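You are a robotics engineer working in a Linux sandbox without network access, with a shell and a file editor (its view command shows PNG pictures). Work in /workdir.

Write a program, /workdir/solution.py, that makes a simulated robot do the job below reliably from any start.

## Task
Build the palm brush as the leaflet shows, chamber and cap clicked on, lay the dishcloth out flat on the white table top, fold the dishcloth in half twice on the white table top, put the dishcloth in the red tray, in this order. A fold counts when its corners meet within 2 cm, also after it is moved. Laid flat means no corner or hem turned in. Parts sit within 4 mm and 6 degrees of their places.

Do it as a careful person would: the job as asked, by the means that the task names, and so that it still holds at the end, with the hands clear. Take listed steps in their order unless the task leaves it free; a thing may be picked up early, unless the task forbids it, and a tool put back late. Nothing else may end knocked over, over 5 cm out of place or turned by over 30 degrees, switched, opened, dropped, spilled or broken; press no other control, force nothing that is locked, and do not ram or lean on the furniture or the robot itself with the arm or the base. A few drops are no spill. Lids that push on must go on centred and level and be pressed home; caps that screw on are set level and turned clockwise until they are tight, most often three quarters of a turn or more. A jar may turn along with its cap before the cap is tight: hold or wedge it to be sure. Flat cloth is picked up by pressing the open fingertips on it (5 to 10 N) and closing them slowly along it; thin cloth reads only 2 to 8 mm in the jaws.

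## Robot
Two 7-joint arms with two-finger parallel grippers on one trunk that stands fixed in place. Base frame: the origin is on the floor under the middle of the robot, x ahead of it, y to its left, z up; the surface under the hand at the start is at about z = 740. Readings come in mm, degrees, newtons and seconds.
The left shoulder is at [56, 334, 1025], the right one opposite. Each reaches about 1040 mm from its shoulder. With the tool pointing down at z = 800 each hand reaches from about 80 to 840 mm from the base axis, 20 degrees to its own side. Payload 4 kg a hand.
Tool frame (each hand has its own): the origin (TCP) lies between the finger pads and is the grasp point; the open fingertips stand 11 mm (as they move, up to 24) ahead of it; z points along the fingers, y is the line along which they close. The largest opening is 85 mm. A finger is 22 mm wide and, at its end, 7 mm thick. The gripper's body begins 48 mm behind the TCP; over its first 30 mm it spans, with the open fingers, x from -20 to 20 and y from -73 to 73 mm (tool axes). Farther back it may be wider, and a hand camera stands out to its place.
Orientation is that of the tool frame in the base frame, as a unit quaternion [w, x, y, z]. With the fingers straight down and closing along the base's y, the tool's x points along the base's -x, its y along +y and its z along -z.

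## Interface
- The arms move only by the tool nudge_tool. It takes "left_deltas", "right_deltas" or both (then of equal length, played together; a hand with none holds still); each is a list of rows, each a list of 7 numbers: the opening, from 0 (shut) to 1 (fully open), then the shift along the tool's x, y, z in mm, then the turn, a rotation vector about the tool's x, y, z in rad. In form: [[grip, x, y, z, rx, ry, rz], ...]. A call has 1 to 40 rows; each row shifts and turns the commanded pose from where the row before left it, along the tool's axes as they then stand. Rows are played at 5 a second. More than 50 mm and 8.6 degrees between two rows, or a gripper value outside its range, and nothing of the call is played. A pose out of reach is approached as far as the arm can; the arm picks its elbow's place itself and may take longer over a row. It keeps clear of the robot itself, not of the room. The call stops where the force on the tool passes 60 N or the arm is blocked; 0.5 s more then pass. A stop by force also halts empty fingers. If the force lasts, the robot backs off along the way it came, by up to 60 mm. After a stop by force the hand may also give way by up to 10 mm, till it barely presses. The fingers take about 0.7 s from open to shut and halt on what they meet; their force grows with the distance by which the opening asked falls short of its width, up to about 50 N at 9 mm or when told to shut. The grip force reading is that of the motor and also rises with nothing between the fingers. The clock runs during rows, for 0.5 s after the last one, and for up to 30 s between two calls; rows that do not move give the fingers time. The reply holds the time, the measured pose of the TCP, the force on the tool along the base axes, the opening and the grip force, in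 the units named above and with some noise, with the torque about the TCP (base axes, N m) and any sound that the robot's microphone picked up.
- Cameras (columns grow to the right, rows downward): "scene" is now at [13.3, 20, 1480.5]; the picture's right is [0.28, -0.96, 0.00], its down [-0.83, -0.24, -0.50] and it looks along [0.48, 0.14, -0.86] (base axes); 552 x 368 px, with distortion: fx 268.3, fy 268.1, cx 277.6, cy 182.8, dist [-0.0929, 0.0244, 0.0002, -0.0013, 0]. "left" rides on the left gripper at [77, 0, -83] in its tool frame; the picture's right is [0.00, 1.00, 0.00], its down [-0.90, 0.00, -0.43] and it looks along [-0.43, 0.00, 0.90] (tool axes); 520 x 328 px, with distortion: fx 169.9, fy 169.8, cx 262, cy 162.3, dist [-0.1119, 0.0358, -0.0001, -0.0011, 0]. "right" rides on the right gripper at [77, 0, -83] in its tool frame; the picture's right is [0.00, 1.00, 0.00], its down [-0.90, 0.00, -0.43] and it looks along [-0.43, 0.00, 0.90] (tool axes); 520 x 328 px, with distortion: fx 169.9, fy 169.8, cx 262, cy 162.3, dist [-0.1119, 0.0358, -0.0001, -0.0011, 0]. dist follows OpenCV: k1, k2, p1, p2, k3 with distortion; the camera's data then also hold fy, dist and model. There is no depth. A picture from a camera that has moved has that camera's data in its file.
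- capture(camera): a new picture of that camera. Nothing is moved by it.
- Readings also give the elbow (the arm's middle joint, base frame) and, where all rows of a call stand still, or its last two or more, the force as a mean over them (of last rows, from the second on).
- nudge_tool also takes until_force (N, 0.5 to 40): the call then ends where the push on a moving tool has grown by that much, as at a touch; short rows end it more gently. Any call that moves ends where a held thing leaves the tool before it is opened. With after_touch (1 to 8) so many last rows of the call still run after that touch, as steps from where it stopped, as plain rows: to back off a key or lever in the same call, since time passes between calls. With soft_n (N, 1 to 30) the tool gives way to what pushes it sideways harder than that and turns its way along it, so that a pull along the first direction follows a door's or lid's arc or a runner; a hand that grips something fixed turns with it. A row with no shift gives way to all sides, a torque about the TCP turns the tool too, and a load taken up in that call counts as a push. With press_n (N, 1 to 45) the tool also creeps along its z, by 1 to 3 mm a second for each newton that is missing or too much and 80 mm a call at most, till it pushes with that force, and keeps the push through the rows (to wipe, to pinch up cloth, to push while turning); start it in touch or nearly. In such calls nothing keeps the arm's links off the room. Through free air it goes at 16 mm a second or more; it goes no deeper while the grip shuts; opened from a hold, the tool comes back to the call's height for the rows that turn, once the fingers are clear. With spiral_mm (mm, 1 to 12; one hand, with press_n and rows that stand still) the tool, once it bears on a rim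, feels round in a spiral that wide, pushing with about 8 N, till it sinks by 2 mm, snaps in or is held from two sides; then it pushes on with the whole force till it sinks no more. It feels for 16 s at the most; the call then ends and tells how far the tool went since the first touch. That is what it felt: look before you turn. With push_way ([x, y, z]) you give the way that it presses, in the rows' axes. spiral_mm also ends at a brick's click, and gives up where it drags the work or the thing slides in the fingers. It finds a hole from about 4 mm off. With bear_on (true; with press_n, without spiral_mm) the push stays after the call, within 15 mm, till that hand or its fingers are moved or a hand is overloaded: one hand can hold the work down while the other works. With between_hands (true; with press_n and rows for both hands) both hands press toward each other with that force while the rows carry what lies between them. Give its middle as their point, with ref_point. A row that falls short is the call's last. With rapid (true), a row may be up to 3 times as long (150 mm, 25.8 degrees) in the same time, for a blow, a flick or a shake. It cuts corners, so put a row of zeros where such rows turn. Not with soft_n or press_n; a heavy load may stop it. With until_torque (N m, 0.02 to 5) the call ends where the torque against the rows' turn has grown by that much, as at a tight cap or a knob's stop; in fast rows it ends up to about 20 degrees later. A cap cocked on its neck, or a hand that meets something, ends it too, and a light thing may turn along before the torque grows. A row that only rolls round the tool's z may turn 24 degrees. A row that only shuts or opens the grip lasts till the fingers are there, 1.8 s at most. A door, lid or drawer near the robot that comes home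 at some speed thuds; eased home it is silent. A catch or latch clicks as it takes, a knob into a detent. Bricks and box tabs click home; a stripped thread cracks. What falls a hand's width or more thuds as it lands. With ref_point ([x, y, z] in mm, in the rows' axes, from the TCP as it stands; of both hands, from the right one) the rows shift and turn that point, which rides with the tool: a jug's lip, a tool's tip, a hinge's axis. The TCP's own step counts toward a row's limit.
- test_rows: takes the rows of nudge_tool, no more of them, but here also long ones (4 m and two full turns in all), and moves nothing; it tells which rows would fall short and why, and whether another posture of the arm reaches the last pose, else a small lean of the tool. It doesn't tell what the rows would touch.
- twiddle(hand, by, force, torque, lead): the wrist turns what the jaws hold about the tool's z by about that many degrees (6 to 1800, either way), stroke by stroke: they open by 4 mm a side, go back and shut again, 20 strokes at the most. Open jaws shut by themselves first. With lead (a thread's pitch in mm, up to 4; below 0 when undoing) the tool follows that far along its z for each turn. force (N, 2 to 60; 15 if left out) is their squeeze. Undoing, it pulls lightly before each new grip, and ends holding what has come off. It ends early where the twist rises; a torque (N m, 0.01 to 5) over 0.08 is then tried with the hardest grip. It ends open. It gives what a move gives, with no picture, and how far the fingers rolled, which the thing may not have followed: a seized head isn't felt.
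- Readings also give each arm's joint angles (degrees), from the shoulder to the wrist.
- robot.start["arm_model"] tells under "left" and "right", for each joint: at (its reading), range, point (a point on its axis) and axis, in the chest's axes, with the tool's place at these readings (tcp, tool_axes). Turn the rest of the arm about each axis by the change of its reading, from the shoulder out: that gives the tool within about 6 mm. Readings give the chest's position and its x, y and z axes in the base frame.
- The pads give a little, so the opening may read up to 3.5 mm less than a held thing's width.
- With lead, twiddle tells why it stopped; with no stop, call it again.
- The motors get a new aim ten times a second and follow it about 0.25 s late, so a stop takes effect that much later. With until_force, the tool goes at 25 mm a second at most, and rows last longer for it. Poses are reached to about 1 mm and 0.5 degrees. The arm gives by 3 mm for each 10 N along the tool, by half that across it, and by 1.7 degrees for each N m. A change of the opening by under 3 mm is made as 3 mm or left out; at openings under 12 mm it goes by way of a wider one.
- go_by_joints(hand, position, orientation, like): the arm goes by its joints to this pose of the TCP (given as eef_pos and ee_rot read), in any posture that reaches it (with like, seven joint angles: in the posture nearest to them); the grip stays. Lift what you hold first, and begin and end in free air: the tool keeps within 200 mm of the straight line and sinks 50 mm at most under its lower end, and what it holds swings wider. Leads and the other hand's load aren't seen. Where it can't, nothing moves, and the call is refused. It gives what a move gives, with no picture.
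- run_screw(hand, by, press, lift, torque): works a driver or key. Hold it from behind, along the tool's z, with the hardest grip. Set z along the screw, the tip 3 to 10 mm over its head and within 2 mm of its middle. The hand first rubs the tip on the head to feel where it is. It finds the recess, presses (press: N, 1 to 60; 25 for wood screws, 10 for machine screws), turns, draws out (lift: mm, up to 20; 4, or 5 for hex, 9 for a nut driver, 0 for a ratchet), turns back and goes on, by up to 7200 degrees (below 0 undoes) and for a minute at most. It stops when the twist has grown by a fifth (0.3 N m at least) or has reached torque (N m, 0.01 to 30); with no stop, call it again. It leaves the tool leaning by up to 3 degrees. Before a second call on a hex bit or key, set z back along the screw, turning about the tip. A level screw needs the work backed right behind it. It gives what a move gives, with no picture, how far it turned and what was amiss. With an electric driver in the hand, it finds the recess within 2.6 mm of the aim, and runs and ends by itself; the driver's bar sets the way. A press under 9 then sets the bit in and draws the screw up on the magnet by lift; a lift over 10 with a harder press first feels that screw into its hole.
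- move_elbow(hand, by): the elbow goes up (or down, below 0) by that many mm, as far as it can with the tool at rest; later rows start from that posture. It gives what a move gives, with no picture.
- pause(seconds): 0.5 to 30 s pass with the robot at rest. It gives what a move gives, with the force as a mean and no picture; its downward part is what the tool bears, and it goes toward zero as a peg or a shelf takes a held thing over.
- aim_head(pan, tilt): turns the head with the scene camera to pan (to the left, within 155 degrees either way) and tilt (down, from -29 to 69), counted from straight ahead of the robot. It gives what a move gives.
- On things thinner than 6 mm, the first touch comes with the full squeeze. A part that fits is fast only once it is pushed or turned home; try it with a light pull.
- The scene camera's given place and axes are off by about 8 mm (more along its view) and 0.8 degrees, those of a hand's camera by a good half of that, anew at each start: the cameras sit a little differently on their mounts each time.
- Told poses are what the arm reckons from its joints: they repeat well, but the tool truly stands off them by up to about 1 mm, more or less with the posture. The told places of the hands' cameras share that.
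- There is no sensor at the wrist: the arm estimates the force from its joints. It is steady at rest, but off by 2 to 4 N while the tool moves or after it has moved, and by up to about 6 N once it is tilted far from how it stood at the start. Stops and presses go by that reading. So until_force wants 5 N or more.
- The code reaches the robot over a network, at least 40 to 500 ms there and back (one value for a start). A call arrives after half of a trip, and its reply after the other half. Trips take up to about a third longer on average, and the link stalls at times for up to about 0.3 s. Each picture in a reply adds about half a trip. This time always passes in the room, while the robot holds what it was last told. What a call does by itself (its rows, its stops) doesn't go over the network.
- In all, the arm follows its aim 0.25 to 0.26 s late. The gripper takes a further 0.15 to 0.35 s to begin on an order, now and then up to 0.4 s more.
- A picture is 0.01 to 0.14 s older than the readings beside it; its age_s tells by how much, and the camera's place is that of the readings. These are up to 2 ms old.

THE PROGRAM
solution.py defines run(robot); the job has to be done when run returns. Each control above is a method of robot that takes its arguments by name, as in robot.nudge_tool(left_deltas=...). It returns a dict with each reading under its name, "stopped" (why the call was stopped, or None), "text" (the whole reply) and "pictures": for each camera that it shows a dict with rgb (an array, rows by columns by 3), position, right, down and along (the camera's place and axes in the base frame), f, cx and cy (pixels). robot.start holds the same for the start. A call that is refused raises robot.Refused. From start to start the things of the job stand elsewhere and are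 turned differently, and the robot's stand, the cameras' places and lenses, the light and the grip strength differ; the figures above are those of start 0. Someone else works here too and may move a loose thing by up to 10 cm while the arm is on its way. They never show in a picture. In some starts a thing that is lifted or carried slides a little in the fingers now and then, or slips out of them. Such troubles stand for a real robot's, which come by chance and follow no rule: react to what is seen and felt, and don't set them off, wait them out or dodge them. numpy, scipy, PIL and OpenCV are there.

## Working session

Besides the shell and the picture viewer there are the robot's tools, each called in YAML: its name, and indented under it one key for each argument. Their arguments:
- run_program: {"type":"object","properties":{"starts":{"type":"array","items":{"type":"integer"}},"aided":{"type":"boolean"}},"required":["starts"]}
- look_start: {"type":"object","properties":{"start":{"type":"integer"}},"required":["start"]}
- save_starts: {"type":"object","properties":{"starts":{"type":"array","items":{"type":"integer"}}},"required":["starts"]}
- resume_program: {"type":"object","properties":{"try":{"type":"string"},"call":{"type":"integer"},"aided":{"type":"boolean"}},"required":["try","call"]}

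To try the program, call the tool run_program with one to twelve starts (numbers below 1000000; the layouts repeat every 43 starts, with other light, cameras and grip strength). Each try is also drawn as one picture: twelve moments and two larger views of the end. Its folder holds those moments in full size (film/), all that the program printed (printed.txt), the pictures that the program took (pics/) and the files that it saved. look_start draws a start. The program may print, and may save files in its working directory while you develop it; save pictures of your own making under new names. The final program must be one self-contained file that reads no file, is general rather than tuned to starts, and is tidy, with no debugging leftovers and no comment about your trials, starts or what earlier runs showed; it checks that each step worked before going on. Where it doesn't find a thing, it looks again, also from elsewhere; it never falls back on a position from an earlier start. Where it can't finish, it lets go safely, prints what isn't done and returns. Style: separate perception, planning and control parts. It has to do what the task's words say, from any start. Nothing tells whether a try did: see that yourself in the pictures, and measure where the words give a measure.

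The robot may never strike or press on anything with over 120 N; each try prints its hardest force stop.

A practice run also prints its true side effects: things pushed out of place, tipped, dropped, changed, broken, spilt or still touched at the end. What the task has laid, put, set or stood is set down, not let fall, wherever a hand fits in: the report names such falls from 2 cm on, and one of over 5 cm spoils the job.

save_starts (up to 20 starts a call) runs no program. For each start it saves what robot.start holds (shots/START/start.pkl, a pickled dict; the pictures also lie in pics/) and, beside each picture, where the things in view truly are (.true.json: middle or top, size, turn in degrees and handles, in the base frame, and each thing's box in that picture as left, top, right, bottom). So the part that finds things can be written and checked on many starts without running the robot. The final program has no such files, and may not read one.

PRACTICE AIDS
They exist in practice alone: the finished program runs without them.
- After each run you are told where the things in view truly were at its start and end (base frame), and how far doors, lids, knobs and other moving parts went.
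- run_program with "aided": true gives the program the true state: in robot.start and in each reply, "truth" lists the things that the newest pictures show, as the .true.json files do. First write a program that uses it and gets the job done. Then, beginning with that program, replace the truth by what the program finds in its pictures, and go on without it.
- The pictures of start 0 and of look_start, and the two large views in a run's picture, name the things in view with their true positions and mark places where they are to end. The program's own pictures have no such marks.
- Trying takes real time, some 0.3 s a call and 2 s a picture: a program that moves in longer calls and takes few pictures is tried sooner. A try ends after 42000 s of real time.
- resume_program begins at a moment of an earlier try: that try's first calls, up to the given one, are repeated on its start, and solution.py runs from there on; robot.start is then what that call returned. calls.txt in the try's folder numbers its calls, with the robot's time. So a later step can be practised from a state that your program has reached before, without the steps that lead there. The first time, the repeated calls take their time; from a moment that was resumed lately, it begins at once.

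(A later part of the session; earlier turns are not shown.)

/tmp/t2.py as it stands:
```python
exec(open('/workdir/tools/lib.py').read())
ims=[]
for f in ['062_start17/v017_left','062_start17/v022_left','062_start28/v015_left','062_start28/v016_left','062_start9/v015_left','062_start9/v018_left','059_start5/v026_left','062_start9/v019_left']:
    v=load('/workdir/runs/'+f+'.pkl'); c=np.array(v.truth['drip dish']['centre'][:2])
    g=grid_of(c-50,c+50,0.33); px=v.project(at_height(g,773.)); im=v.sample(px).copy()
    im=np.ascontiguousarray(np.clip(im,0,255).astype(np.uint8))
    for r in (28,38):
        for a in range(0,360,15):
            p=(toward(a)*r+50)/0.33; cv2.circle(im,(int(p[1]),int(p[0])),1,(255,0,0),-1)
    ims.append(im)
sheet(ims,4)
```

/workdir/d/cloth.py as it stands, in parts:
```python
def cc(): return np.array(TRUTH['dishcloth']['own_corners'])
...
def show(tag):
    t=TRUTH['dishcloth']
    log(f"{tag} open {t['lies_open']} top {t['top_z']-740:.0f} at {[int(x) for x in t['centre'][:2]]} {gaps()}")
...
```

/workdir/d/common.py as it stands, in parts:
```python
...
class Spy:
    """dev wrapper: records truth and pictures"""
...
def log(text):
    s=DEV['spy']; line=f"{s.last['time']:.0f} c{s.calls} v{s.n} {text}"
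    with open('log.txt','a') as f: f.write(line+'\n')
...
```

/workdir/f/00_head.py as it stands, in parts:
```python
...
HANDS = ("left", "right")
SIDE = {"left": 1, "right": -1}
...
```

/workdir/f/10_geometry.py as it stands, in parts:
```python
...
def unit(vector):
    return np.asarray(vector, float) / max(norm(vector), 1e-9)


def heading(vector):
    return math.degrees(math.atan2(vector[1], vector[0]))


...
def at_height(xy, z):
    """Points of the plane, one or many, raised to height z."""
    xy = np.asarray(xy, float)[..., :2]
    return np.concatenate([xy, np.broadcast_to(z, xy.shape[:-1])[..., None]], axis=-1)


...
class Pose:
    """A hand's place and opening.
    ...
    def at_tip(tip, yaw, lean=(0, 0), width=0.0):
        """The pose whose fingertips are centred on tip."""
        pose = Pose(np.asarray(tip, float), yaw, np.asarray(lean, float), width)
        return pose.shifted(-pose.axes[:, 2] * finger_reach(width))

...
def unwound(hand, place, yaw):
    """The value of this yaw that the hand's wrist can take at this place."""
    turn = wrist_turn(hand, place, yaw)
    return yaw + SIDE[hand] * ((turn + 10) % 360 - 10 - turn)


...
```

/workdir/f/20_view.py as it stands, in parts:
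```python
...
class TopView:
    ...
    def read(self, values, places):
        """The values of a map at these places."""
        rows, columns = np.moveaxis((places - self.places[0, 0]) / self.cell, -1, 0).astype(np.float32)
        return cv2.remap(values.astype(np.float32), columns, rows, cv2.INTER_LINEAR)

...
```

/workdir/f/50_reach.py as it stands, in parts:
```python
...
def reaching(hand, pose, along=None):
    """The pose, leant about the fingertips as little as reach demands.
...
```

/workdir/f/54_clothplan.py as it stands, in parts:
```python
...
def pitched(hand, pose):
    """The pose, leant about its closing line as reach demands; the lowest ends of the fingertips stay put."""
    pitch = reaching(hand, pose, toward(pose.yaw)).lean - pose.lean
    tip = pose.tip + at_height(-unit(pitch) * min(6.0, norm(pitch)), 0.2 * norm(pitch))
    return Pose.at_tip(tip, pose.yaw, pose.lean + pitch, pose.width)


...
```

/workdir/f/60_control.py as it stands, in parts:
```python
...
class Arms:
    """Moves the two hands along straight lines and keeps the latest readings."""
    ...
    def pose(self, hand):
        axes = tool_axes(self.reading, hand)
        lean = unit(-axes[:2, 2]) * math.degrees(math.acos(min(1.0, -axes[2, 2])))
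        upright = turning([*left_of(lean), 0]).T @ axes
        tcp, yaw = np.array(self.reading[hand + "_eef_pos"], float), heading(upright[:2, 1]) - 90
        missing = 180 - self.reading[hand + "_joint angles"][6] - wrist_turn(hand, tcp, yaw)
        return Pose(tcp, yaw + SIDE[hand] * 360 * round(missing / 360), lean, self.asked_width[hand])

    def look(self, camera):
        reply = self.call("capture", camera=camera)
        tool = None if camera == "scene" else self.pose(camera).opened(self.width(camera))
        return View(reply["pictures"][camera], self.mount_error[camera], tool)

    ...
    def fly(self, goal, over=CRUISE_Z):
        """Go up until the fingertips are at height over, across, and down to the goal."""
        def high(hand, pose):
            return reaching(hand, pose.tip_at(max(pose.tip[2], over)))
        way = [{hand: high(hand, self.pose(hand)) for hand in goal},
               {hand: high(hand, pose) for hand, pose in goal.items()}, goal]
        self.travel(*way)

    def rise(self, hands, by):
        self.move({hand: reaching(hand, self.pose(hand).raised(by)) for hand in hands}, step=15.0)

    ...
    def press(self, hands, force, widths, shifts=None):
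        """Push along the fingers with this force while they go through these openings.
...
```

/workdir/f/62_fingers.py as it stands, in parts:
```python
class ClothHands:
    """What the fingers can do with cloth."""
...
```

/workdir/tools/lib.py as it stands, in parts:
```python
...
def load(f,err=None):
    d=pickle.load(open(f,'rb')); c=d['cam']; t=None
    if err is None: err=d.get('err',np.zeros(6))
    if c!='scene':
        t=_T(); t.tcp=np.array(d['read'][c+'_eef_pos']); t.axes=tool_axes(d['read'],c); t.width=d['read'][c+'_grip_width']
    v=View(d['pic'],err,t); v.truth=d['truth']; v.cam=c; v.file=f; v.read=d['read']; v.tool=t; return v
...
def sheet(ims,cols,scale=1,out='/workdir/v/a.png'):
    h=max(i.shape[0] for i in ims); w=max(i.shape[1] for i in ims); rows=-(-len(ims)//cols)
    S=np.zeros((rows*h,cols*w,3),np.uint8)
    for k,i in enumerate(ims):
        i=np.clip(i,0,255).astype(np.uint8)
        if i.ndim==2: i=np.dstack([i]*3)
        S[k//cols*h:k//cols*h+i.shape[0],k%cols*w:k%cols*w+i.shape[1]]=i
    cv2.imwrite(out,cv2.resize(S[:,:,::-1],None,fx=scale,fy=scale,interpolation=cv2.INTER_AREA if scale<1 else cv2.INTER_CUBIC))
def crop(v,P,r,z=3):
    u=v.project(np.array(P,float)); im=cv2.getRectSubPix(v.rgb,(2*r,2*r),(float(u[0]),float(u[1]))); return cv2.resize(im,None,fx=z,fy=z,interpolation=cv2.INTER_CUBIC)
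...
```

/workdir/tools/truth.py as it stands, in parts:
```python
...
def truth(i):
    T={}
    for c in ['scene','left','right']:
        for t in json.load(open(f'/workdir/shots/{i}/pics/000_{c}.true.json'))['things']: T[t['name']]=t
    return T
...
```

```bash
cd /workdir && cat f/60_control.py f/70_job.py f/50_reach.py
```

```text
# ======================================================================================
# Control
# ======================================================================================

class Arms:
    """Moves the two hands along straight lines and keeps the latest readings."""

    def __init__(self, robot):
        self.robot = robot
        self.reading = dict(robot.start)
        self.asked_width = {hand: min(self.width(hand), FULL_OPEN) for hand in HANDS}
        self.mount_error = {camera: np.zeros(6) for camera in (*HANDS, "scene")}
        self.calls = self.snaps = 0

    def call(self, control, **arguments):
        reply = getattr(self.robot, control)(**arguments)
        self.reading.update(reply)
        self.calls += 1
        self.snaps += sum(line.startswith("heard") and ("snap" in line or "click" in line)
                          for line in reply["text"].splitlines())
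        return reply

    # Readings

    def width(self, hand):
        return self.reading[hand + "_grip_width"]

    def squeeze(self, hand):
        return self.reading[hand + "_grasp_force"]

    def force(self, hand):
        return np.array(self.reading[hand + "_wrist_force"], float)

    def pose(self, hand):
        axes = tool_axes(self.reading, hand)
        lean = unit(-axes[:2, 2]) * math.degrees(math.acos(min(1.0, -axes[2, 2])))
        upright = turning([*left_of(lean), 0]).T @ axes
        tcp, yaw = np.array(self.reading[hand + "_eef_pos"], float), heading(upright[:2, 1]) - 90
        missing = 180 - self.reading[hand + "_joint angles"][6] - wrist_turn(hand, tcp, yaw)
        return Pose(tcp, yaw + SIDE[hand] * 360 * round(missing / 360), lean, self.asked_width[hand])

    def look(self, camera):
        reply = self.call("capture", camera=camera)
        tool = None if camera == "scene" else self.pose(camera).opened(self.width(camera))
        return View(reply["pictures"][camera], self.mount_error[camera], tool)

    # Moves

    @staticmethod
    def _row(before, after):
        shift = before.axes.T @ (after.tcp - before.tcp)
        turn = Rotation.from_matrix(before.axes.T @ after.axes).as_rotvec()
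        return [float(x) for x in (np.clip(after.width / FULL_OPEN, 0, 1), *shift, *turn)]

    def _steps(self, way, step, turn):
        """Cut a way, a list of {hand: pose}, into the poses of single rows."""
        now = {hand: self.pose(hand) for hand in HANDS if any(hand in stop for stop in way)}
        steps = [now]
        for stop in way:
            goal = {**now, **stop}
            count = 1
            for hand in now:
                a, b = now[hand], goal[hand]
                angle = math.hypot(b.yaw - a.yaw, norm(b.lean - a.lean))
                count = max(count, math.ceil(norm(b.tcp - a.tcp) / step), math.ceil(angle / turn))
            steps += [{hand: now[hand].blend(goal[hand], (i + 1) / count) for hand in now}
                      for i in range(count)]
            now = goal
        return steps

    def _rows(self, steps):
        return {hand + "_deltas": [self._row(a[hand], b[hand]) for a, b in zip(steps, steps[1:])]
                for hand in steps[0]}

    def _play(self, steps, **options):
        """Play the steps; return the reason if they were cut short."""
        for first in range(0, len(steps) - 1, 40):
            part = steps[first:first + 41]
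            self.call("nudge_tool", **self._rows(part), **options)
            self.asked_width.update({hand: pose.width for hand, pose in part[-1].items()})
            if self.reading["stopped"]:
                return self.reading["stopped"]
            if "out of reach" in self.reading["text"]:
                return "out of reach"
        return None

    def _distance(self, hand, pose):
        """How far the hand is from a pose; a degree counts like a millimetre."""
        turn = Rotation.from_matrix(tool_axes(self.reading, hand).T @ pose.axes).magnitude()
        return norm(pose.tcp - self.reading[hand + "_eef_pos"]) + math.degrees(turn)

    def move(self, *way, step=30.0, turn=6.0, within=8.0, **options):
        """Go through the stops of a way. Raise Trouble if the hands do not arrive."""
        steps = self._steps(way, step, turn)
        reason = self._play(steps, **options)
        for _ in range(3):
            if reason and "left the tool" in reason:
                gaps = [sum(self._distance(hand, pose) + abs(pose.width - self.width(hand))
                            for hand, pose in stop.items()) for stop in steps[:-1]]
                steps = self._steps(steps[int(np.argmin(gaps)) + 1:], step, turn)
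                reason = self._play(steps, **options)
        if reason and any(self._distance(hand, pose) > within for hand, pose in steps[-1].items()):
            raise Trouble(f"a move ended early ({reason})")

    def travel(self, *way):
        """Move quickly through free air."""
        self.move(*way, step=46.0, turn=8.0)

    def settle(self, goal, step=15.0):
        """Move, then take out what error is left."""
        self.move(goal, step=step)
        if any(norm(self.pose(hand).tcp - pose.tcp) > 0.6 for hand, pose in goal.items()):
            self.move(goal)

    def fly(self, goal, over=CRUISE_Z):
        """Go up until the fingertips are at height over, across, and down to the goal."""
        def high(hand, pose):
            return reaching(hand, pose.tip_at(max(pose.tip[2], over)))
        way = [{hand: high(hand, self.pose(hand)) for hand in goal},
               {hand: high(hand, pose) for hand, pose in goal.items()}, goal]
        self.travel(*way)

    def rise(self, hands, by):
        self.move({hand: reaching(hand, self.pose(hand).raised(by)) for hand in hands}, step=15.0)

    def park(self):
        goal = {hand: parked(hand) for hand in HANDS
                if self._distance(hand, parked(hand)) > 10}
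        if goal:
            self.fly(goal)
        for hand in goal:
            if abs(self.reading[hand + "_joint angles"][2]) > 48:
                self.straighten(hand)

    def straighten(self, hand):
        """Bring the elbow back above the line from shoulder to wrist; for a hand in free air."""
        pose = self.pose(hand)
        bearing = heading(pose.tcp[:2] - SHOULDER[hand][:2])
        joints = [-SIDE[hand] * bearing, 20, 0, 90, 0, 70, 180 - wrist_turn(hand, pose.tcp, pose.yaw)]
        x, y, z, w = Rotation.from_matrix(pose.axes).as_quat()
        try:
            self.call("go_by_joints", hand=hand, position=pose.tcp.tolist(),
                      orientation=[w, x, y, z], like=joints)
        except self.robot.Refused:
            pass

    # Fingers and forces

    def holds(self, hand):
        return self.asked_width[hand] < self.width(hand) - 0.8 and self.squeeze(hand) > 5

    def set_width(self, hands, width):
        self.move({hand: self.pose(hand).opened(width) for hand in hands})

    def press(self, hands, force, widths, shifts=None):
        """Push along the fingers with this force while they go through these openings.

        With shifts, each hand slides that far over the table from the fourth row on.
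        """
        rows = {}
        for hand in hands:
            step = self.pose(hand).axes.T @ at_height(shifts[hand], 0.0) / (len(widths) - 3) if shifts else np.zeros(3)
            rows[hand + "_deltas"] = [[float(width) / FULL_OPEN, *(step * (row >= 3)).tolist(), 0, 0, 0]
                                      for row, width in enumerate(widths)]
        self.call("nudge_tool", **rows, press_n=force)
        self.asked_width.update({hand: float(widths[-1]) for hand in hands})

    def press_down(self, hand, force, rows, shift=(0, 0)):
        """Push straight down, however the hand leans, while shifting it a little."""
        axes = self.pose(hand).axes
        step = axes.T @ at_height(shift, 0.0) / 3
        grip = self.asked_width[hand] / FULL_OPEN
        deltas = [[grip, *(step * (row < 3)).tolist(), 0, 0, 0] for row in range(rows)]
        self.call("nudge_tool", **{hand + "_deltas": deltas}, press_n=force, push_way=(-axes[2]).tolist())

    def push_until_snap(self, hand):
        """Push down harder and harder, making up for the arm's outward give, then ease off."""
        give = unit(self.pose(hand).tcp[:2] - SHOULDER[hand][:2]) * 0.13
        snaps, pushed = self.snaps, 0.0
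        for force in (8, 18, 27, 36, 45):
            if self.snaps == snaps:
                self.press_down(hand, force, 7, -give * (force - pushed))
                report(f"  push {force} {self.pose(hand).tip} {self.force(hand)}")
                pushed = force
        if self.snaps == snaps:
            self.move({hand: self.pose(hand).raised(-3)}, step=1.0)
        self.move({hand: self.pose(hand).shifted(at_height(give * pushed, 0.3 * pushed + 2))}, step=4.0)
# ======================================================================================
# The job
# ======================================================================================

def report(text):
    print(text)


def persist(what, step, tries, recover):
    """Do a step, recovering and starting it anew when it goes wrong."""
    for _ in range(tries):
        try:
            return step()
        except Trouble as trouble:
            report(f"{what}: {trouble}")
            recover()
    raise Trouble(f"could not {what}")


class Lookout:
    """Takes the pictures that tell where things are."""

    def __init__(self, arms):
        self.arms = arms
        self.last = None  # the latest overview and the count of calls when it was taken
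        arms.park()
        arms.call("aim_head", pan=0, tilt=56)

    def overview(self):
        """The whole table from the head, with both hands out of the way."""
        if self.last is None or self.last[1] != self.arms.calls:
            self.arms.park()
            self.last = self.arms.look("scene"), self.arms.calls
        return self.last[0]

    def from_high(self, hand, place):
        """A picture straight down at a place, from above the leaflets' tops."""
        yaw = heading(place - SHOULDER[hand][:2]) + SIDE[hand] * 170
        self.arms.fly({hand: camera_above(hand, place, 1020, yaw, FULL_OPEN)})
        return self.arms.look(hand)

    def search(self, find, what):
        """Find something from the head or, failing that, with each hand from high above."""
        found = find(self.overview())
        for hand in HANDS:
            for place in ([620, SIDE[hand] * 120], [400, SIDE[hand] * 250]):
                if found is None:
                    found = find(self.from_high(hand, np.array(place, float)))
                    self.arms.park()
        if found is None:
            raise Trouble(f"the {what} is not to be seen")
        return found

    def locate(self, part, base, avoid=()):
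        """The rough place of a part. A second look tells a far one from its drawing on a leaflet."""
        avoid = list(avoid)
        for _ in range(4):
            place = self.search(lambda view: find_part(view, part, base=base, avoid=avoid), part.name)
            if place[0] < LEAFLET_FOOT + 40:
                return place
            view = self.from_high(nearer_hand(place), place - [40, 0])
            if find_part(view, part, (place - 14, place + 14), base) is not None:
                return place
            avoid.append(place)
        raise Trouble(f"the {part.name} is not to be seen")

    def calibrate(self, hand):
        """Learn how the hand's camera sits on its mount from four pictures of the tray."""
        rough, views = self.search(find_tray, "tray"), []
        for turn, z in ((45, 990), (135, 900), (225, 900), (315, 990)):
            yaw = heading(rough.centre - SHOULDER[hand][:2]) + SIDE[hand] * turn
            self.arms.fly({hand: camera_above(hand, rough.centre - toward(yaw) * 45, z, yaw, FULL_OPEN)})
            views.append(self.arms.look(hand))
        tray, error, misfit = fit_tray(views, rough, calibrate=True)
        if misfit > 1.2:
            raise Trouble("the pictures of the tray do not agree")
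        self.arms.mount_error[hand] = error
        view = self.overview()
        rough = find_tray(view)
        if rough is not None and norm(tray.centre - rough.centre) < 30:
            self.arms.mount_error["scene"][:3] += at_height(tray.centre - rough.centre, 0.0) @ view.told_axes
            self.last = None
# ======================================================================================
# Planning
# ======================================================================================

def within_reach(hand, pose):
    distance = norm(pose.wrist - SHOULDER[hand])
    return WRIST_RANGE[0] <= distance <= WRIST_RANGE[1]


def reaching(hand, pose, along=None):
    """The pose, leant about the fingertips as little as reach demands.

    It leans either way along the given line, or else along the line to the hand's shoulder.
    """
    along = unit(SHOULDER[hand][:2] - pose.tcp[:2]) if along is None else along
    tip = pose.tip
    for angle in sorted(range(-60, 61), key=abs):
        leant = Pose.at_tip(tip, pose.yaw, pose.lean + along * angle, pose.width)
        if within_reach(hand, leant) and norm(leant.lean) < 62:
            return leant
    raise Trouble(f"the {hand} hand cannot reach there")


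def usable_yaws(hand, place, step=15):
    """The yaws that the hand's wrist can take at a place."""
    bearing = heading(np.asarray(place)[:2] - SHOULDER[hand][:2])
    return [bearing + SIDE[hand] * turn for turn in range(15, 321, step)]


def nearer_hand(place):
    return min(HANDS, key=lambda hand: norm(place[:2] - SHOULDER[hand][:2]))


def parked(hand):
    """Out to the side, where the hand hides nothing from the head's camera."""
    return Pose.at_tip([390, SIDE[hand] * 600, 1030], SIDE[hand] * 150, width=FULL_OPEN)


def camera_above(hand, place, tip_z, yaw, width):
    """The pose that holds the hand's camera straight above a place."""
    pose = Pose.at_tip(at_height(place + toward(yaw) * CAMERA_ON_TOOL[0], tip_z), yaw, width=width)
    for _ in range(3):
        pose = reaching(hand, Pose.at_tip(pose.tip, yaw, width=width))
        pose = pose.shifted(at_height(place - (pose.tcp + pose.axes @ CAMERA_ON_TOOL)[:2], 0.0))
    return reaching(hand, pose)


def hand_spheres(pose):
    """Spheres that cover the hand: their centres and radii."""
    half, tip = pose.width / 2, finger_reach(pose.width)
    spheres = [[*CAMERA_ON_TOOL + [0, 0, -12], 32], [0, 0, -100, 42], [0, 0, -160, 46], [0, 0, -60, 24]]
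    for side in (-1, 1):
        spheres += [[x, side * (half + 4), tip - 5, 5] for x in (-6, 6)]
        spheres += [[0, side * (half + 5), tip - 22, 11], [0, side * (half + 15), tip - 45, 14],
                    [0, side * (48 + 0.26 * half), -52, 16]]
    spheres = np.array(spheres, float)
    return pose.tcp + spheres[:, :3] @ pose.axes.T, spheres[:, 3]


class Obstacles:
    """Upright columns (x, y, top), and the leaflets, which lean back behind whatever is farthest."""

    def __init__(self, columns, target):
        columns = np.asarray(columns, float).reshape(-1, 3)
        self.columns = columns[np.linalg.norm(columns[:, :2] - target, axis=1) < 330]
        self.leaflet_foot = max(LEAFLET_FOOT, target[0] + 45)

    def clearance(self, pose):
        """The least distance from the hand to an obstacle, 40 mm at most."""
        centres, radii = hand_spheres(pose)
        behind = self.leaflet_foot + LEAFLET_SLOPE * (centres[:, 2] - TABLE_Z) - centres[:, 0]
        gaps = behind / math.hypot(1, LEAFLET_SLOPE)
        if len(self.columns):
            offsets = centres[:, None] - self.columns
            offsets[..., 2] = np.maximum(offsets[..., 2], 0)
            gaps = np.minimum(gaps, np.linalg.norm(offsets, axis=-1).min(axis=1))
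        return min(40.0, float((gaps - radii).min()))


def plan_view(hand, place, tip_z, yaw, width, obstacles):
    """A clear pose for looking straight down at a place, with about this yaw if possible."""
    poses = [camera_above(hand, place, tip_z, other, width) for other in [yaw, *usable_yaws(hand, place, 30)]]
    poses = [pose for pose in poses if 5 < wrist_turn(hand, pose.tcp, pose.yaw) < 330]
    return max(poses, key=lambda pose: min(obstacles.clearance(pose), 15)
               - 0.02 * abs(pose.yaw - yaw) - 0.4 * norm(pose.lean))
```

```bash
cd /workdir; cat d/common.py d/cloth.py d/t1.py d/t2.py; cat mk; cat tools/lg tools/sv.py
```

```text
import pickle, os, re
np.set_printoptions(precision=1,suppress=True,linewidth=200)
def startno(): return int(re.findall(r'start(\d+)',os.getcwd())[-1])
def runno(): return int(re.findall(r'(\d+)_start\d+',os.getcwd())[-1])
TRUTH={}; DEV={}
def note_truth(r):
    t=r.get('truth')
    if t is None: return
    if isinstance(t,dict) and 'things' in t: t=t['things']
    for x in t: TRUTH[x['name']]=x
class Spy:
    """dev wrapper: records truth and pictures"""
    def __init__(s,robot):
        s.r=robot; s.start=robot.start; s.Refused=robot.Refused; s.last=dict(robot.start); s.n=0; s.calls=0; note_truth(robot.start); DEV['spy']=s
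    def __getattr__(s,k):
        f=getattr(s.r,k)
        def g(**kw):
            r=f(**kw); note_truth(r); s.calls+=1
            if k=='capture':
                c=kw['camera']; s.n+=1
                pic=dict(r['pictures'][c]); pic['rgb']=np.asarray(pic['rgb'],np.uint8)
                pickle.dump({'cam':c,'pic':pic,'truth':dict(TRUTH),'err':DEV['arms'].mount_error[c].copy(),'read':{a:b for a,b in s.last.items() if a not in('pictures','truth','arm_model')}},open(f'v{s.n:03d}_{c}.pkl','wb'))
            elif k!='test_rows':
                if k=='go_by_joints': log('  by joints '+str(s.last[kw['hand']+'_joint angles']))
                s.last.update(r)
                x=[x[:150] for x in r['text'].split('\n') if 'reach' in x or 'meet' in x or ('stopped' in x) or 'heard' in x]
                if x: log('  ! '+str(x))
            return r
        return g
def log(text):
    s=DEV['spy']; line=f"{s.last['time']:.0f} c{s.calls} v{s.n} {text}"
    with open('log.txt','a') as f: f.write(line+'\n')
def report(text): log(text)
_init=Arms.__init__
def _i(s,r): DEV['arms']=s; _init(s,r)
Arms.__init__=_i
def cc(): return np.array(TRUTH['dishcloth']['own_corners'])
def gaps():
    c=cc(); o=np.argsort(np.linalg.norm(c-c[0],axis=1)); d=np.linalg.norm(c[:,None]-c,axis=-1)
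    if d.max()<100: return f"SPREAD {d.max():.0f} {(c[1:]-c[0])[:,:2].astype(int).tolist()}"
    if d[0,o[1]]<80: return f"gaps {(c[o[1]]-c[0]).astype(int).tolist()} {(c[o[2]]-c[o[3]]).astype(int).tolist()}"
    return f"sides {[int(norm(c[i]-c[i-1])) for i in range(4)]} z {(c[:,2]-740).astype(int).tolist()}"
def show(tag):
    t=TRUTH['dishcloth']
    log(f"{tag} open {t['lies_open']} top {t['top_z']-740:.0f} at {[int(x) for x in t['centre'][:2]]} {gaps()}")
def rel(tag):
    A=DEV['arms']; out=''
    for h in HANDS:
        p=A.pose(h); c=cc(); k=int(np.argmin(np.linalg.norm(c-p.tip,axis=1))); e=c[k]-p.tip
        out+=f" | {h[0]} "+(f"c{k} {e.round().astype(int).tolist()} " if norm(e)<60 else '')+f"w{A.width(h)} f{A.squeeze(h):.0f} l{norm(p.lean):.0f}"
    log('  '+tag+out)
def after(cls,name,fn):
    f=getattr(cls,name)
    def g(*a,**k):
        r=f(*a,**k); fn(name); return r
    setattr(cls,name,g)
for n in('pinch','clamp','lay_down'): after(ClothHands,n,rel)
_n=ClothFolder.next_step
def _next(s,cloth):
    r=_n(s,cloth); f=cloth.frame(s.line); show('SEEN')
    log(f"   area {cloth.area/296**2:.3f} sides {f.sides.round().astype(int).tolist()} cuts {f.cuts.round().astype(int).tolist()} -> {r and r.__name__}")
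    DEV['n']=DEV.get('n',0)+1
    if (r and r.__name__ in STOP) or DEV['n']>DEV.get('max',10): raise Done()
    return r
ClothFolder.next_step=_next
class Done(Exception): pass
STOP=['shake_out']
def cloth_run(robot):
    robot=Spy(robot); A=Arms(robot); L=Lookout(A)
    for h in HANDS: persist('calibrate',lambda:L.calibrate(h),3,A.park)
    F=ClothFolder(A,L,L.locate(DISH,TABLE_Z)); DEV['F']=F
    try: F.work()
    except Done: log('stopped')
    A.park()
def run(robot):
    if startno()%2: ClothFolder.release=lambda s,lay: s.hands.leave(lay)
    cloth_run(robot)
after(ClothHands,'unpinch',rel)
def run(robot):
    global CORNER_FLAP,CORNER_BITE,corner_pairs
    CORNER_FLAP,CORNER_BITE={16:(20,48),36:(26,44),31:(18,54),40:(30,50)}[startno()]
    robot=Spy(robot); A=Arms(robot); L=Lookout(A)
    for h in HANDS: persist('calibrate',lambda:L.calibrate(h),3,A.park)
    F=ClothFolder(A,L,L.locate(DISH,TABLE_Z)); F.slide(F.locate()); cp=corner_pairs; near=False
    for k in range(3):
        c=F.survey(); show('SEEN')
        if TRUTH['dishcloth']['lies_open']>.9:
            if near: return
            corner_pairs=lambda c:[p for p in cp(c) if p[1]==1]; near=True
        try: F.spread(c)
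        except Trouble as t: log(f'TROUBLE {t}'); F.let_go()
    c=F.survey(); show('SEEN')
#!/bin/bash
cd /workdir
python - "$@" <<'P'
import sys,glob
s='\n\n'.join(open(f).read().rstrip('\n')+'\n' for f in sorted(glob.glob('f/*.py')))
if len(sys.argv)>1: s+='\n\n'+open('d/common.py').read()+''.join('\n'+open('d/'+n+'.py').read() for n in sys.argv[1:])
open('solution.py','w').write(s); compile(s,'solution.py','exec')
P
#!/bin/bash
# lg RUN [pattern] : compact logs
for d in /workdir/runs/$1*; do echo "== ${d##*/}"; grep -v "span\|by joints\|left the tool" $d/log.txt | grep -E "${2:-.}" | cut -c1-170 | head -${3:-32}; grep -A0 "Error" $d/printed.txt | tail -1 | cut -c1-200; done
# sv.py RUN N [r] : last N surveys of each start
import sys
exec(open('/workdir/tools/lib.py').read())
n=int(sys.argv[2]); r=int(sys.argv[3]) if len(sys.argv)>3 else 200; ims=[]
ds=G(sys.argv[1]+'*')
for d in ds:
    seen=[int(l.split()[2][1:]) for l in open(d+'/log.txt') if ' SEEN' in l][-n:]
    row=[cloth_picture(pair(d.split('/')[-1],k),r,r/(150 if n*len(ds)>6 else 220),outline_draw if len(sys.argv)>4 else None) for k in seen]
    ims+=row+[np.zeros_like(row[0])]*(n-len(row))
sheet(ims,n if n>3 else min(2*n,len(ims)))
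```

```bash
cd /workdir
cat tools/lib.py; tools/lg 066_start36 . 40; ls runs/066_start36 | tr '\n' ' ' | cut -c1-600
```

```text
import glob,pickle,sys,numpy as np,cv2,math
exec('\n'.join(open(f).read() for f in sorted(glob.glob('/workdir/f/*.py'))))
class _T: pass
def load(f,err=None):
    d=pickle.load(open(f,'rb')); c=d['cam']; t=None
    if err is None: err=d.get('err',np.zeros(6))
    if c!='scene':
        t=_T(); t.tcp=np.array(d['read'][c+'_eef_pos']); t.axes=tool_axes(d['read'],c); t.width=d['read'][c+'_grip_width']
    v=View(d['pic'],err,t); v.truth=d['truth']; v.cam=c; v.file=f; v.read=d['read']; v.tool=t; return v
np.set_printoptions(precision=2,suppress=True,linewidth=150)
def G(p): return sorted(glob.glob('/workdir/runs/'+p))
def sheet(ims,cols,scale=1,out='/workdir/v/a.png'):
    h=max(i.shape[0] for i in ims); w=max(i.shape[1] for i in ims); rows=-(-len(ims)//cols)
    S=np.zeros((rows*h,cols*w,3),np.uint8)
    for k,i in enumerate(ims):
        i=np.clip(i,0,255).astype(np.uint8)
        if i.ndim==2: i=np.dstack([i]*3)
        S[k//cols*h:k//cols*h+i.shape[0],k%cols*w:k%cols*w+i.shape[1]]=i
    cv2.imwrite(out,cv2.resize(S[:,:,::-1],None,fx=scale,fy=scale,interpolation=cv2.INTER_AREA if scale<1 else cv2.INTER_CUBIC))
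def crop(v,P,r,z=3):
    u=v.project(np.array(P,float)); im=cv2.getRectSubPix(v.rgb,(2*r,2*r),(float(u[0]),float(u[1]))); return cv2.resize(im,None,fx=z,fy=z,interpolation=cv2.INTER_CUBIC)
def surveys(d):
    """pairs of consecutive left/right views with the cloth, of a run folder"""
    out=[]
    for f in sorted(glob.glob(d+'/v*_left.pkl')):
        n=int(f[-12:-9]); g=f[:-12]+'%03d_right.pkl'%(n+1)
        import os
        if os.path.exists(g): out.append((f,g))
    return out
def cloth_picture(pair,r=200,cell=1.25,draw=None,c=None):
    vs=[load(f) for f in pair]; t=vs[1].truth['dishcloth']; c=np.array(t['centre'][:2]) if c is None else c
    g=grid_of(c-r,c+r,cell)[::-1,::-1]; acc=0; ws=0
    for v in vs:
        px=v.project(at_height(g,741.)); w=v.shows(px)*np.exp(-np.linalg.norm(g-v.position[:2],axis=-1)/15)+1e-30
        acc=acc+v.sample(px)*w[...,None]; ws=ws+w
    im=np.ascontiguousarray(np.clip(acc/ws[...,None],0,255).astype(np.uint8))
    P=lambda p:(int(round((c[1]+r-p[1])/cell-1)),int(round((c[0]+r-p[0])/cell-1)))
    for k,p in enumerate(t['own_corners']):
        cv2.circle(im,P(p),2,(255,0,0),-1); cv2.putText(im,str(k),(P(p)[0]+4,P(p)[1]),0,.4,(255,0,0))
    cv2.putText(im,pair[0].split('/')[-2]+' '+pair[0][-13:-9]+' %.2f'%t['lies_open'],(3,12),0,.4,(0,0,0))
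    if draw: draw(im,P,vs)
    return im
def outline_draw(im,P,vs):
    c=find_cloth(vs,Table(215,-640))
    if c is None: return
    for p in c.outline[::4]: cv2.circle(im,P(p),0,(255,255,0),-1)
    for k in c.extremes():
        cv2.line(im,P(k.place),P(k.place+k.outward*(5+25*k.quality)),(0,255,0),1)
    for m,w,(a,b) in corner_pairs(c)[:1]: cv2.line(im,P(a.place),P(b.place),(255,0,255),1)
def frame_draw(im,P,vs):
    c=find_cloth(vs,Table(215,-640))
    if c is None: return
    for p in c.outline[::5]: cv2.circle(im,P(p),0,(255,255,0),-1)
    for k in c.frame(90).corners: cv2.circle(im,P(k),1,(0,255,0),-1)
def pair(d,n): return (f'/workdir/runs/{d}/v{n-1:03d}_left.pkl',f'/workdir/runs/{d}/v{n:03d}_right.pkl')
== 066_start36
54 c28 v15 SEEN open 0.39 top 60 at [583, -299] sides [165, 105, 125, 193] z [1, 1, 1, 1]
54 c28 v15    area 0.399 sides [163, 229, 142, 162] cuts [3, 3, 1, 1] -> slide
57 c29 v15   ! ['stopped in row 7 (left hand): the arm was blocked (hand on the other arm); the commanded pose is now the measured one']
57 c29 v15 dishcloth: a move ended early (stopped in row 7 (left hand): the arm was blocked (hand on the other arm); the commanded pose is now the measured one)
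61 c34 v17 SEEN open 0.39 top 60 at [583, -299] sides [165, 105, 125, 193] z [1, 1, 1, 1]
61 c34 v17    area 0.397 sides [162, 220, 146, 159] cuts [3, 2, 8, 0] -> slide
65 c36 v17   ! ['right hand out of reach, approached as far as the arm can: row 4 (row 4: the arm would meet the other arm; short by 11.0 mm and 1.0 degrees)', 'stopped i
72 c41 v19 SEEN open 0.46 top 54 at [484, -304] sides [161, 122, 144, 255] z [2, 1, 1, 1]
72 c41 v19    area 0.456 sides [201, 242, 180, 119] cuts [1, 7, 10, 2] -> spread
95 c45 v19   pinch | l c3 [-3, 3, 3] w2.1 f49 l7 | r c2 [-1, 0, 1] w1.2 f49 l2
115 c55 v19   lay_down | l c3 [-3, 3, 4] w2.1 f49 l1 | r c2 [-1, 0, 0] w1.2 f49 l0
121 c60 v21 SEEN open 0.99 top 13 at [479, -263] sides [288, 294, 289, 281] z [1, 1, 6, 1]
121 c60 v21    area 0.992 sides [298, 298, 294, 293] cuts [1, 15, 8, 1] -> spread
137 c64 v21   pinch | l c3 [-1, 2, -1] w1.6 f49 l5 | r c2 [5, 4, 10] w1.6 f49 l3
156 c74 v21   lay_down | l c3 [-1, 1, 0] w1.6 f48 l2 | r c2 [4, 4, 10] w1.6 f48 l0
163 c79 v23 SEEN open 0.98 top 12 at [482, -285] sides [285, 294, 288, 276] z [1, 1, 12, 1]
163 c79 v23    area 0.988 sides [298, 295, 292, 296] cuts [6, 9, 9, 1] -> fold_once
167 c83 v25    moved 3.0049525794200322
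183 c86 v25   pinch | l w2.1 f49 l0 | r w2.3 f49 l0
194 c89 v25   lay_down | l w2.3 f48 l25 | r w2.3 f49 l25
202 c94 v27 SEEN open 0.51 top 12 at [431, -243] gaps [-15, 2, -1] [1, -3, 11]
202 c94 v27    area 0.499 sides [147, 302, 146, 302] cuts [9, 8, 1, 4] -> fold_again
210 c98 v29    moved 4.868002170039421
217 c101 v29   pinch | l w3.2 f49 l4 | r w80.0 f0 l0
232 c107 v29   clamp | l w3.2 f49 l4 | r w5.3 f10 l0
244 c110 v29   lay_down | l w2.8 f49 l48 | r w4.8 f8 l44
254 c115 v31 SEEN open 0.28 top 21 at [574, -236] SPREAD 23 [[2, 12], [-12, 9], [-20, 7]]
254 c115 v31    area 0.258 sides [158, 154, 146, 148] cuts [6, 14, 2, 4] -> put_in_tray
262 c119 v33    moved 4.867367441316763
267 c121 v33   clamp | l w2.8 f49 l11 | r w3.2 f49 l10
280 c124 v33   lay_down | l w2.8 f49 l12 | r w3.2 f48 l12
288 c129 v35 SEEN open 0.28 top 24 at [355, 4] SPREAD 30 [[3, 10], [-2, 14], [-25, -1]]
288 c129 v35    area 0.256 sides [160, 153, 140, 159] cuts [15, 11, 4, 0] -> None
calls.txt film film.png log.txt pics printed.txt solution.py v001_scene.pkl v002_left.pkl v003_left.pkl v004_left.pkl v005_left.pkl v006_scene.pkl v007_scene.pkl v008_right.pkl v009_right.pkl v010_right.pkl v011_right.pkl v012_scene.pkl v013_scene.pkl v014_left.pkl v015_right.pkl v016_left.pkl v017_right.pkl v018_left.pkl v019_right.pkl v020_left.pkl v021_right.pkl v022_left.pkl v023_right.pkl v024_left.pkl v025_right.pkl v026_left.pkl v027_right.pkl v028_left.pkl v029_right.pkl v030_left.pkl v031_right.pkl v032_left.pkl v033_right.pkl v034_left.pkl v035_right.pkl 
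```

```bash
cd /workdir && cat > d/pat.py <<'E'
def run(robot):
    robot=Spy(robot); A=Arms(robot); H=ClothHands(A)
    def state(tag):
        A.look('left'); show(tag)
    state('start')
    c=cc(); mid=c.mean(axis=0)[:2]
    K={'left':3,'right':2}
    out={h:unit(c[k,:2]-mid) for h,k in K.items()}
    def peek(tag):
        c=cc()
        A.fly({h:reaching(h,Pose.at_tip(at_height(c[k,:2]+np.array([10,0]),762),0 if h=='right' else 0+0,width=80.)) if False else reaching(h,Pose.at_tip(at_height(c[k,:2]-[0,SIDE[h]*10],765),SIDE[h]*90,width=80.)) for h,k in K.items()},over=820)
        for h in HANDS: A.look(h)
        show(tag)
    peek('before')
    for inset,F in((10,10),(14,20)):
        c=cc()
        P={h:pitched(h,Pose.at_tip(at_height(c[k,:2]-out[h]*inset,762),unwound(h,c[k,:2],heading(out[h])+90*SIDE[h]),width=0.)) for h,k in K.items()}
        A.fly(P,over=790)
        A.press(HANDS,F,[0]*10); log(str({h:A.pose(h).tip for h in HANDS}))
        A.rise(HANDS,30)
        peek(f'after {inset} {F}')
E
./mk cloth pat
```

```text
(no output)
```

resume_program:
  try: "066_start36"
  call: 79
  aided: true

```text
start 36: the program ran to its end; ended at 184 s after 16 calls; force stops 0; side effects: none; picture: runs/068_start36/film.png
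truly, at the start (base frame, mm): drip dish middle [550.0, -3.0, 756.0], turned -112.0 degrees; drain grid middle [558.0, 276.0, 748.0], turned 143.0 degrees; bristle head middle [702.0, -67.0, 758.0], turned -53.0 degrees; soap chamber middle [605.0, 177.0, 759.0], turned -60.0 degrees; push cap middle [722.0, 135.0, 750.0], turned -124.0 degrees; dishcloth middle [583.0, -299.0, 758.0], its own corners [[531.0, -246.0, 741.0], [541.0, -351.0, 741.0], [665.0, -371.0, 741.0], [682.0, -178.0, 741.0]], 39% lying open; white table top top [610.0, 150.0, 740.0], turned 90.0 degrees; set tray top [342.0, 11.0, 744.0], turned -92.0 degrees; sandal soap middle [455.0, 315.0, 749.0], turned -81.0 degrees; rose soap middle [370.0, 315.0, 749.0], turned -95.0 degrees; sampler box right back ear middle [511.0, 414.0, 741.0], turned to 0.0 degrees (shut 90.0, open 0.0); red tray middle [342.0, 11.0, 754.0], turned -92.0 degrees; sampler box right side middle [422.0, 414.0, 741.0], turned to -0.0 degrees (shut 90.0, open 0.0); sampler box right lid wing middle [598.0, 425.0, 741.0], turned to 0.0 degrees (shut 90.0, open 0.0); sampler box right front ear middle [332.0, 414.0, 741.0], turned to -0.0 degrees (shut 90.0, open 0.0); brush leaflet middle [885.0, -17.0, 873.0], turned -82.0 degrees
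truly, at the end (base frame, mm): drip dish middle [550.0, -3.0, 756.0], turned -112.0 degrees; bristle head middle [702.0, -67.0, 758.0], turned -53.0 degrees; soap chamber middle [605.0, 177.0, 759.0], turned -60.0 degrees; dishcloth middle [483.0, -285.0, 741.0], its own corners [[335.0, -135.0, 741.0], [338.0, -430.0, 741.0], [627.0, -427.0, 749.0], [624.0, -150.0, 741.0]], 99% lying open; white table top top [610.0, 150.0, 740.0], turned 90.0 degrees; set tray top [342.0, 11.0, 744.0], turned -92.0 degrees; sweeper cover middle [580.0, -680.0, 757.0], turned -90.0 degrees; dust pan middle [705.0, -680.0, 756.0], turned -90.0 degrees; brush leaflet middle [885.0, -17.0, 873.0], turned -82.0 degrees; dust pan middle [775.0, -680.0, 756.0], turned -90.0 degrees; red tray middle [342.0, 11.0, 754.0], turned -92.0 degrees; corner bumper middle [740.0, -836.0, 755.0], turned -90.0 degrees
truly, parts that move: sampler box right back ear turns from 90 (shut) to 0 (open) degrees: 0 at the start, 0 to 0 on the way, 0 at the end; sampler box right side turns from 90 (shut) to 0 (open) degrees: -0 at the start, -0 to -0 on the way, -0 at the end; sampler box right lid wing turns from 90 (shut) to 0 (open) degrees: 0 at the start, 0 to 0 on the way, 0 at the end; sampler box right front ear turns from 90 (shut) to 0 (open) degrees: -0 at the start, -0 to -0 on the way, -0 at the end; sampler box left side turns from 90 (shut) to 0 (open) degrees: -0 at the start, -0 to -0 on the way, -0 at the end; sampler box left front ear turns from 90 (shut) to 0 (open) degrees: -0 at the start, -0 to -0 on the way, -0 at the end; sampler box front wall turns from 90 (shut) to 0 (open) degrees: -0 at the start, -0 to -0 on the way, -0 at the end; sampler box wall top turns from 90 (shut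) to 0 (open) degrees: -0 at the start, -0 to -0 on the way, -0 at the end
```

```bash
cd /workdir && tools/lg 068 . 20; python - <<'E'
exec(open('/workdir/tools/lib.py').read())
ims=[]
for n in (2,4,6):
    for f,k in ((f'/workdir/runs/068_start36/v{n:03d}_left.pkl',3),(f'/workdir/runs/068_start36/v{n+1:03d}_right.pkl',2)):
        v=load(f); ims.append(crop(v,v.truth['dishcloth']['own_corners'][k],50,3))
sheet(ims[0::2]+ims[1::2],3)
E
```

```text
== 068_start36
164 c1 v1 start open 0.98 top 12 at [482, -285] sides [285, 294, 288, 276] z [1, 1, 12, 1]
166 c4 v3 before open 0.98 top 12 at [482, -285] sides [285, 294, 288, 276] z [1, 1, 12, 1]
171 c6 v3 {'left': array([ 617.3, -162.6,  742.5]), 'right': array([ 619.3, -419. ,  741.9])}
175 c10 v5 after 10 10 open 0.98 top 10 at [482, -285] sides [286, 294, 289, 276] z [1, 1, 9, 1]
180 c12 v5 {'left': array([ 617.3, -166.9,  742.3]), 'right': array([ 619.4, -417.7,  741.9])}
184 c16 v7 after 14 20 open 0.99 top 10 at [483, -285] sides [289, 295, 289, 277] z [1, 1, 9, 1]
```

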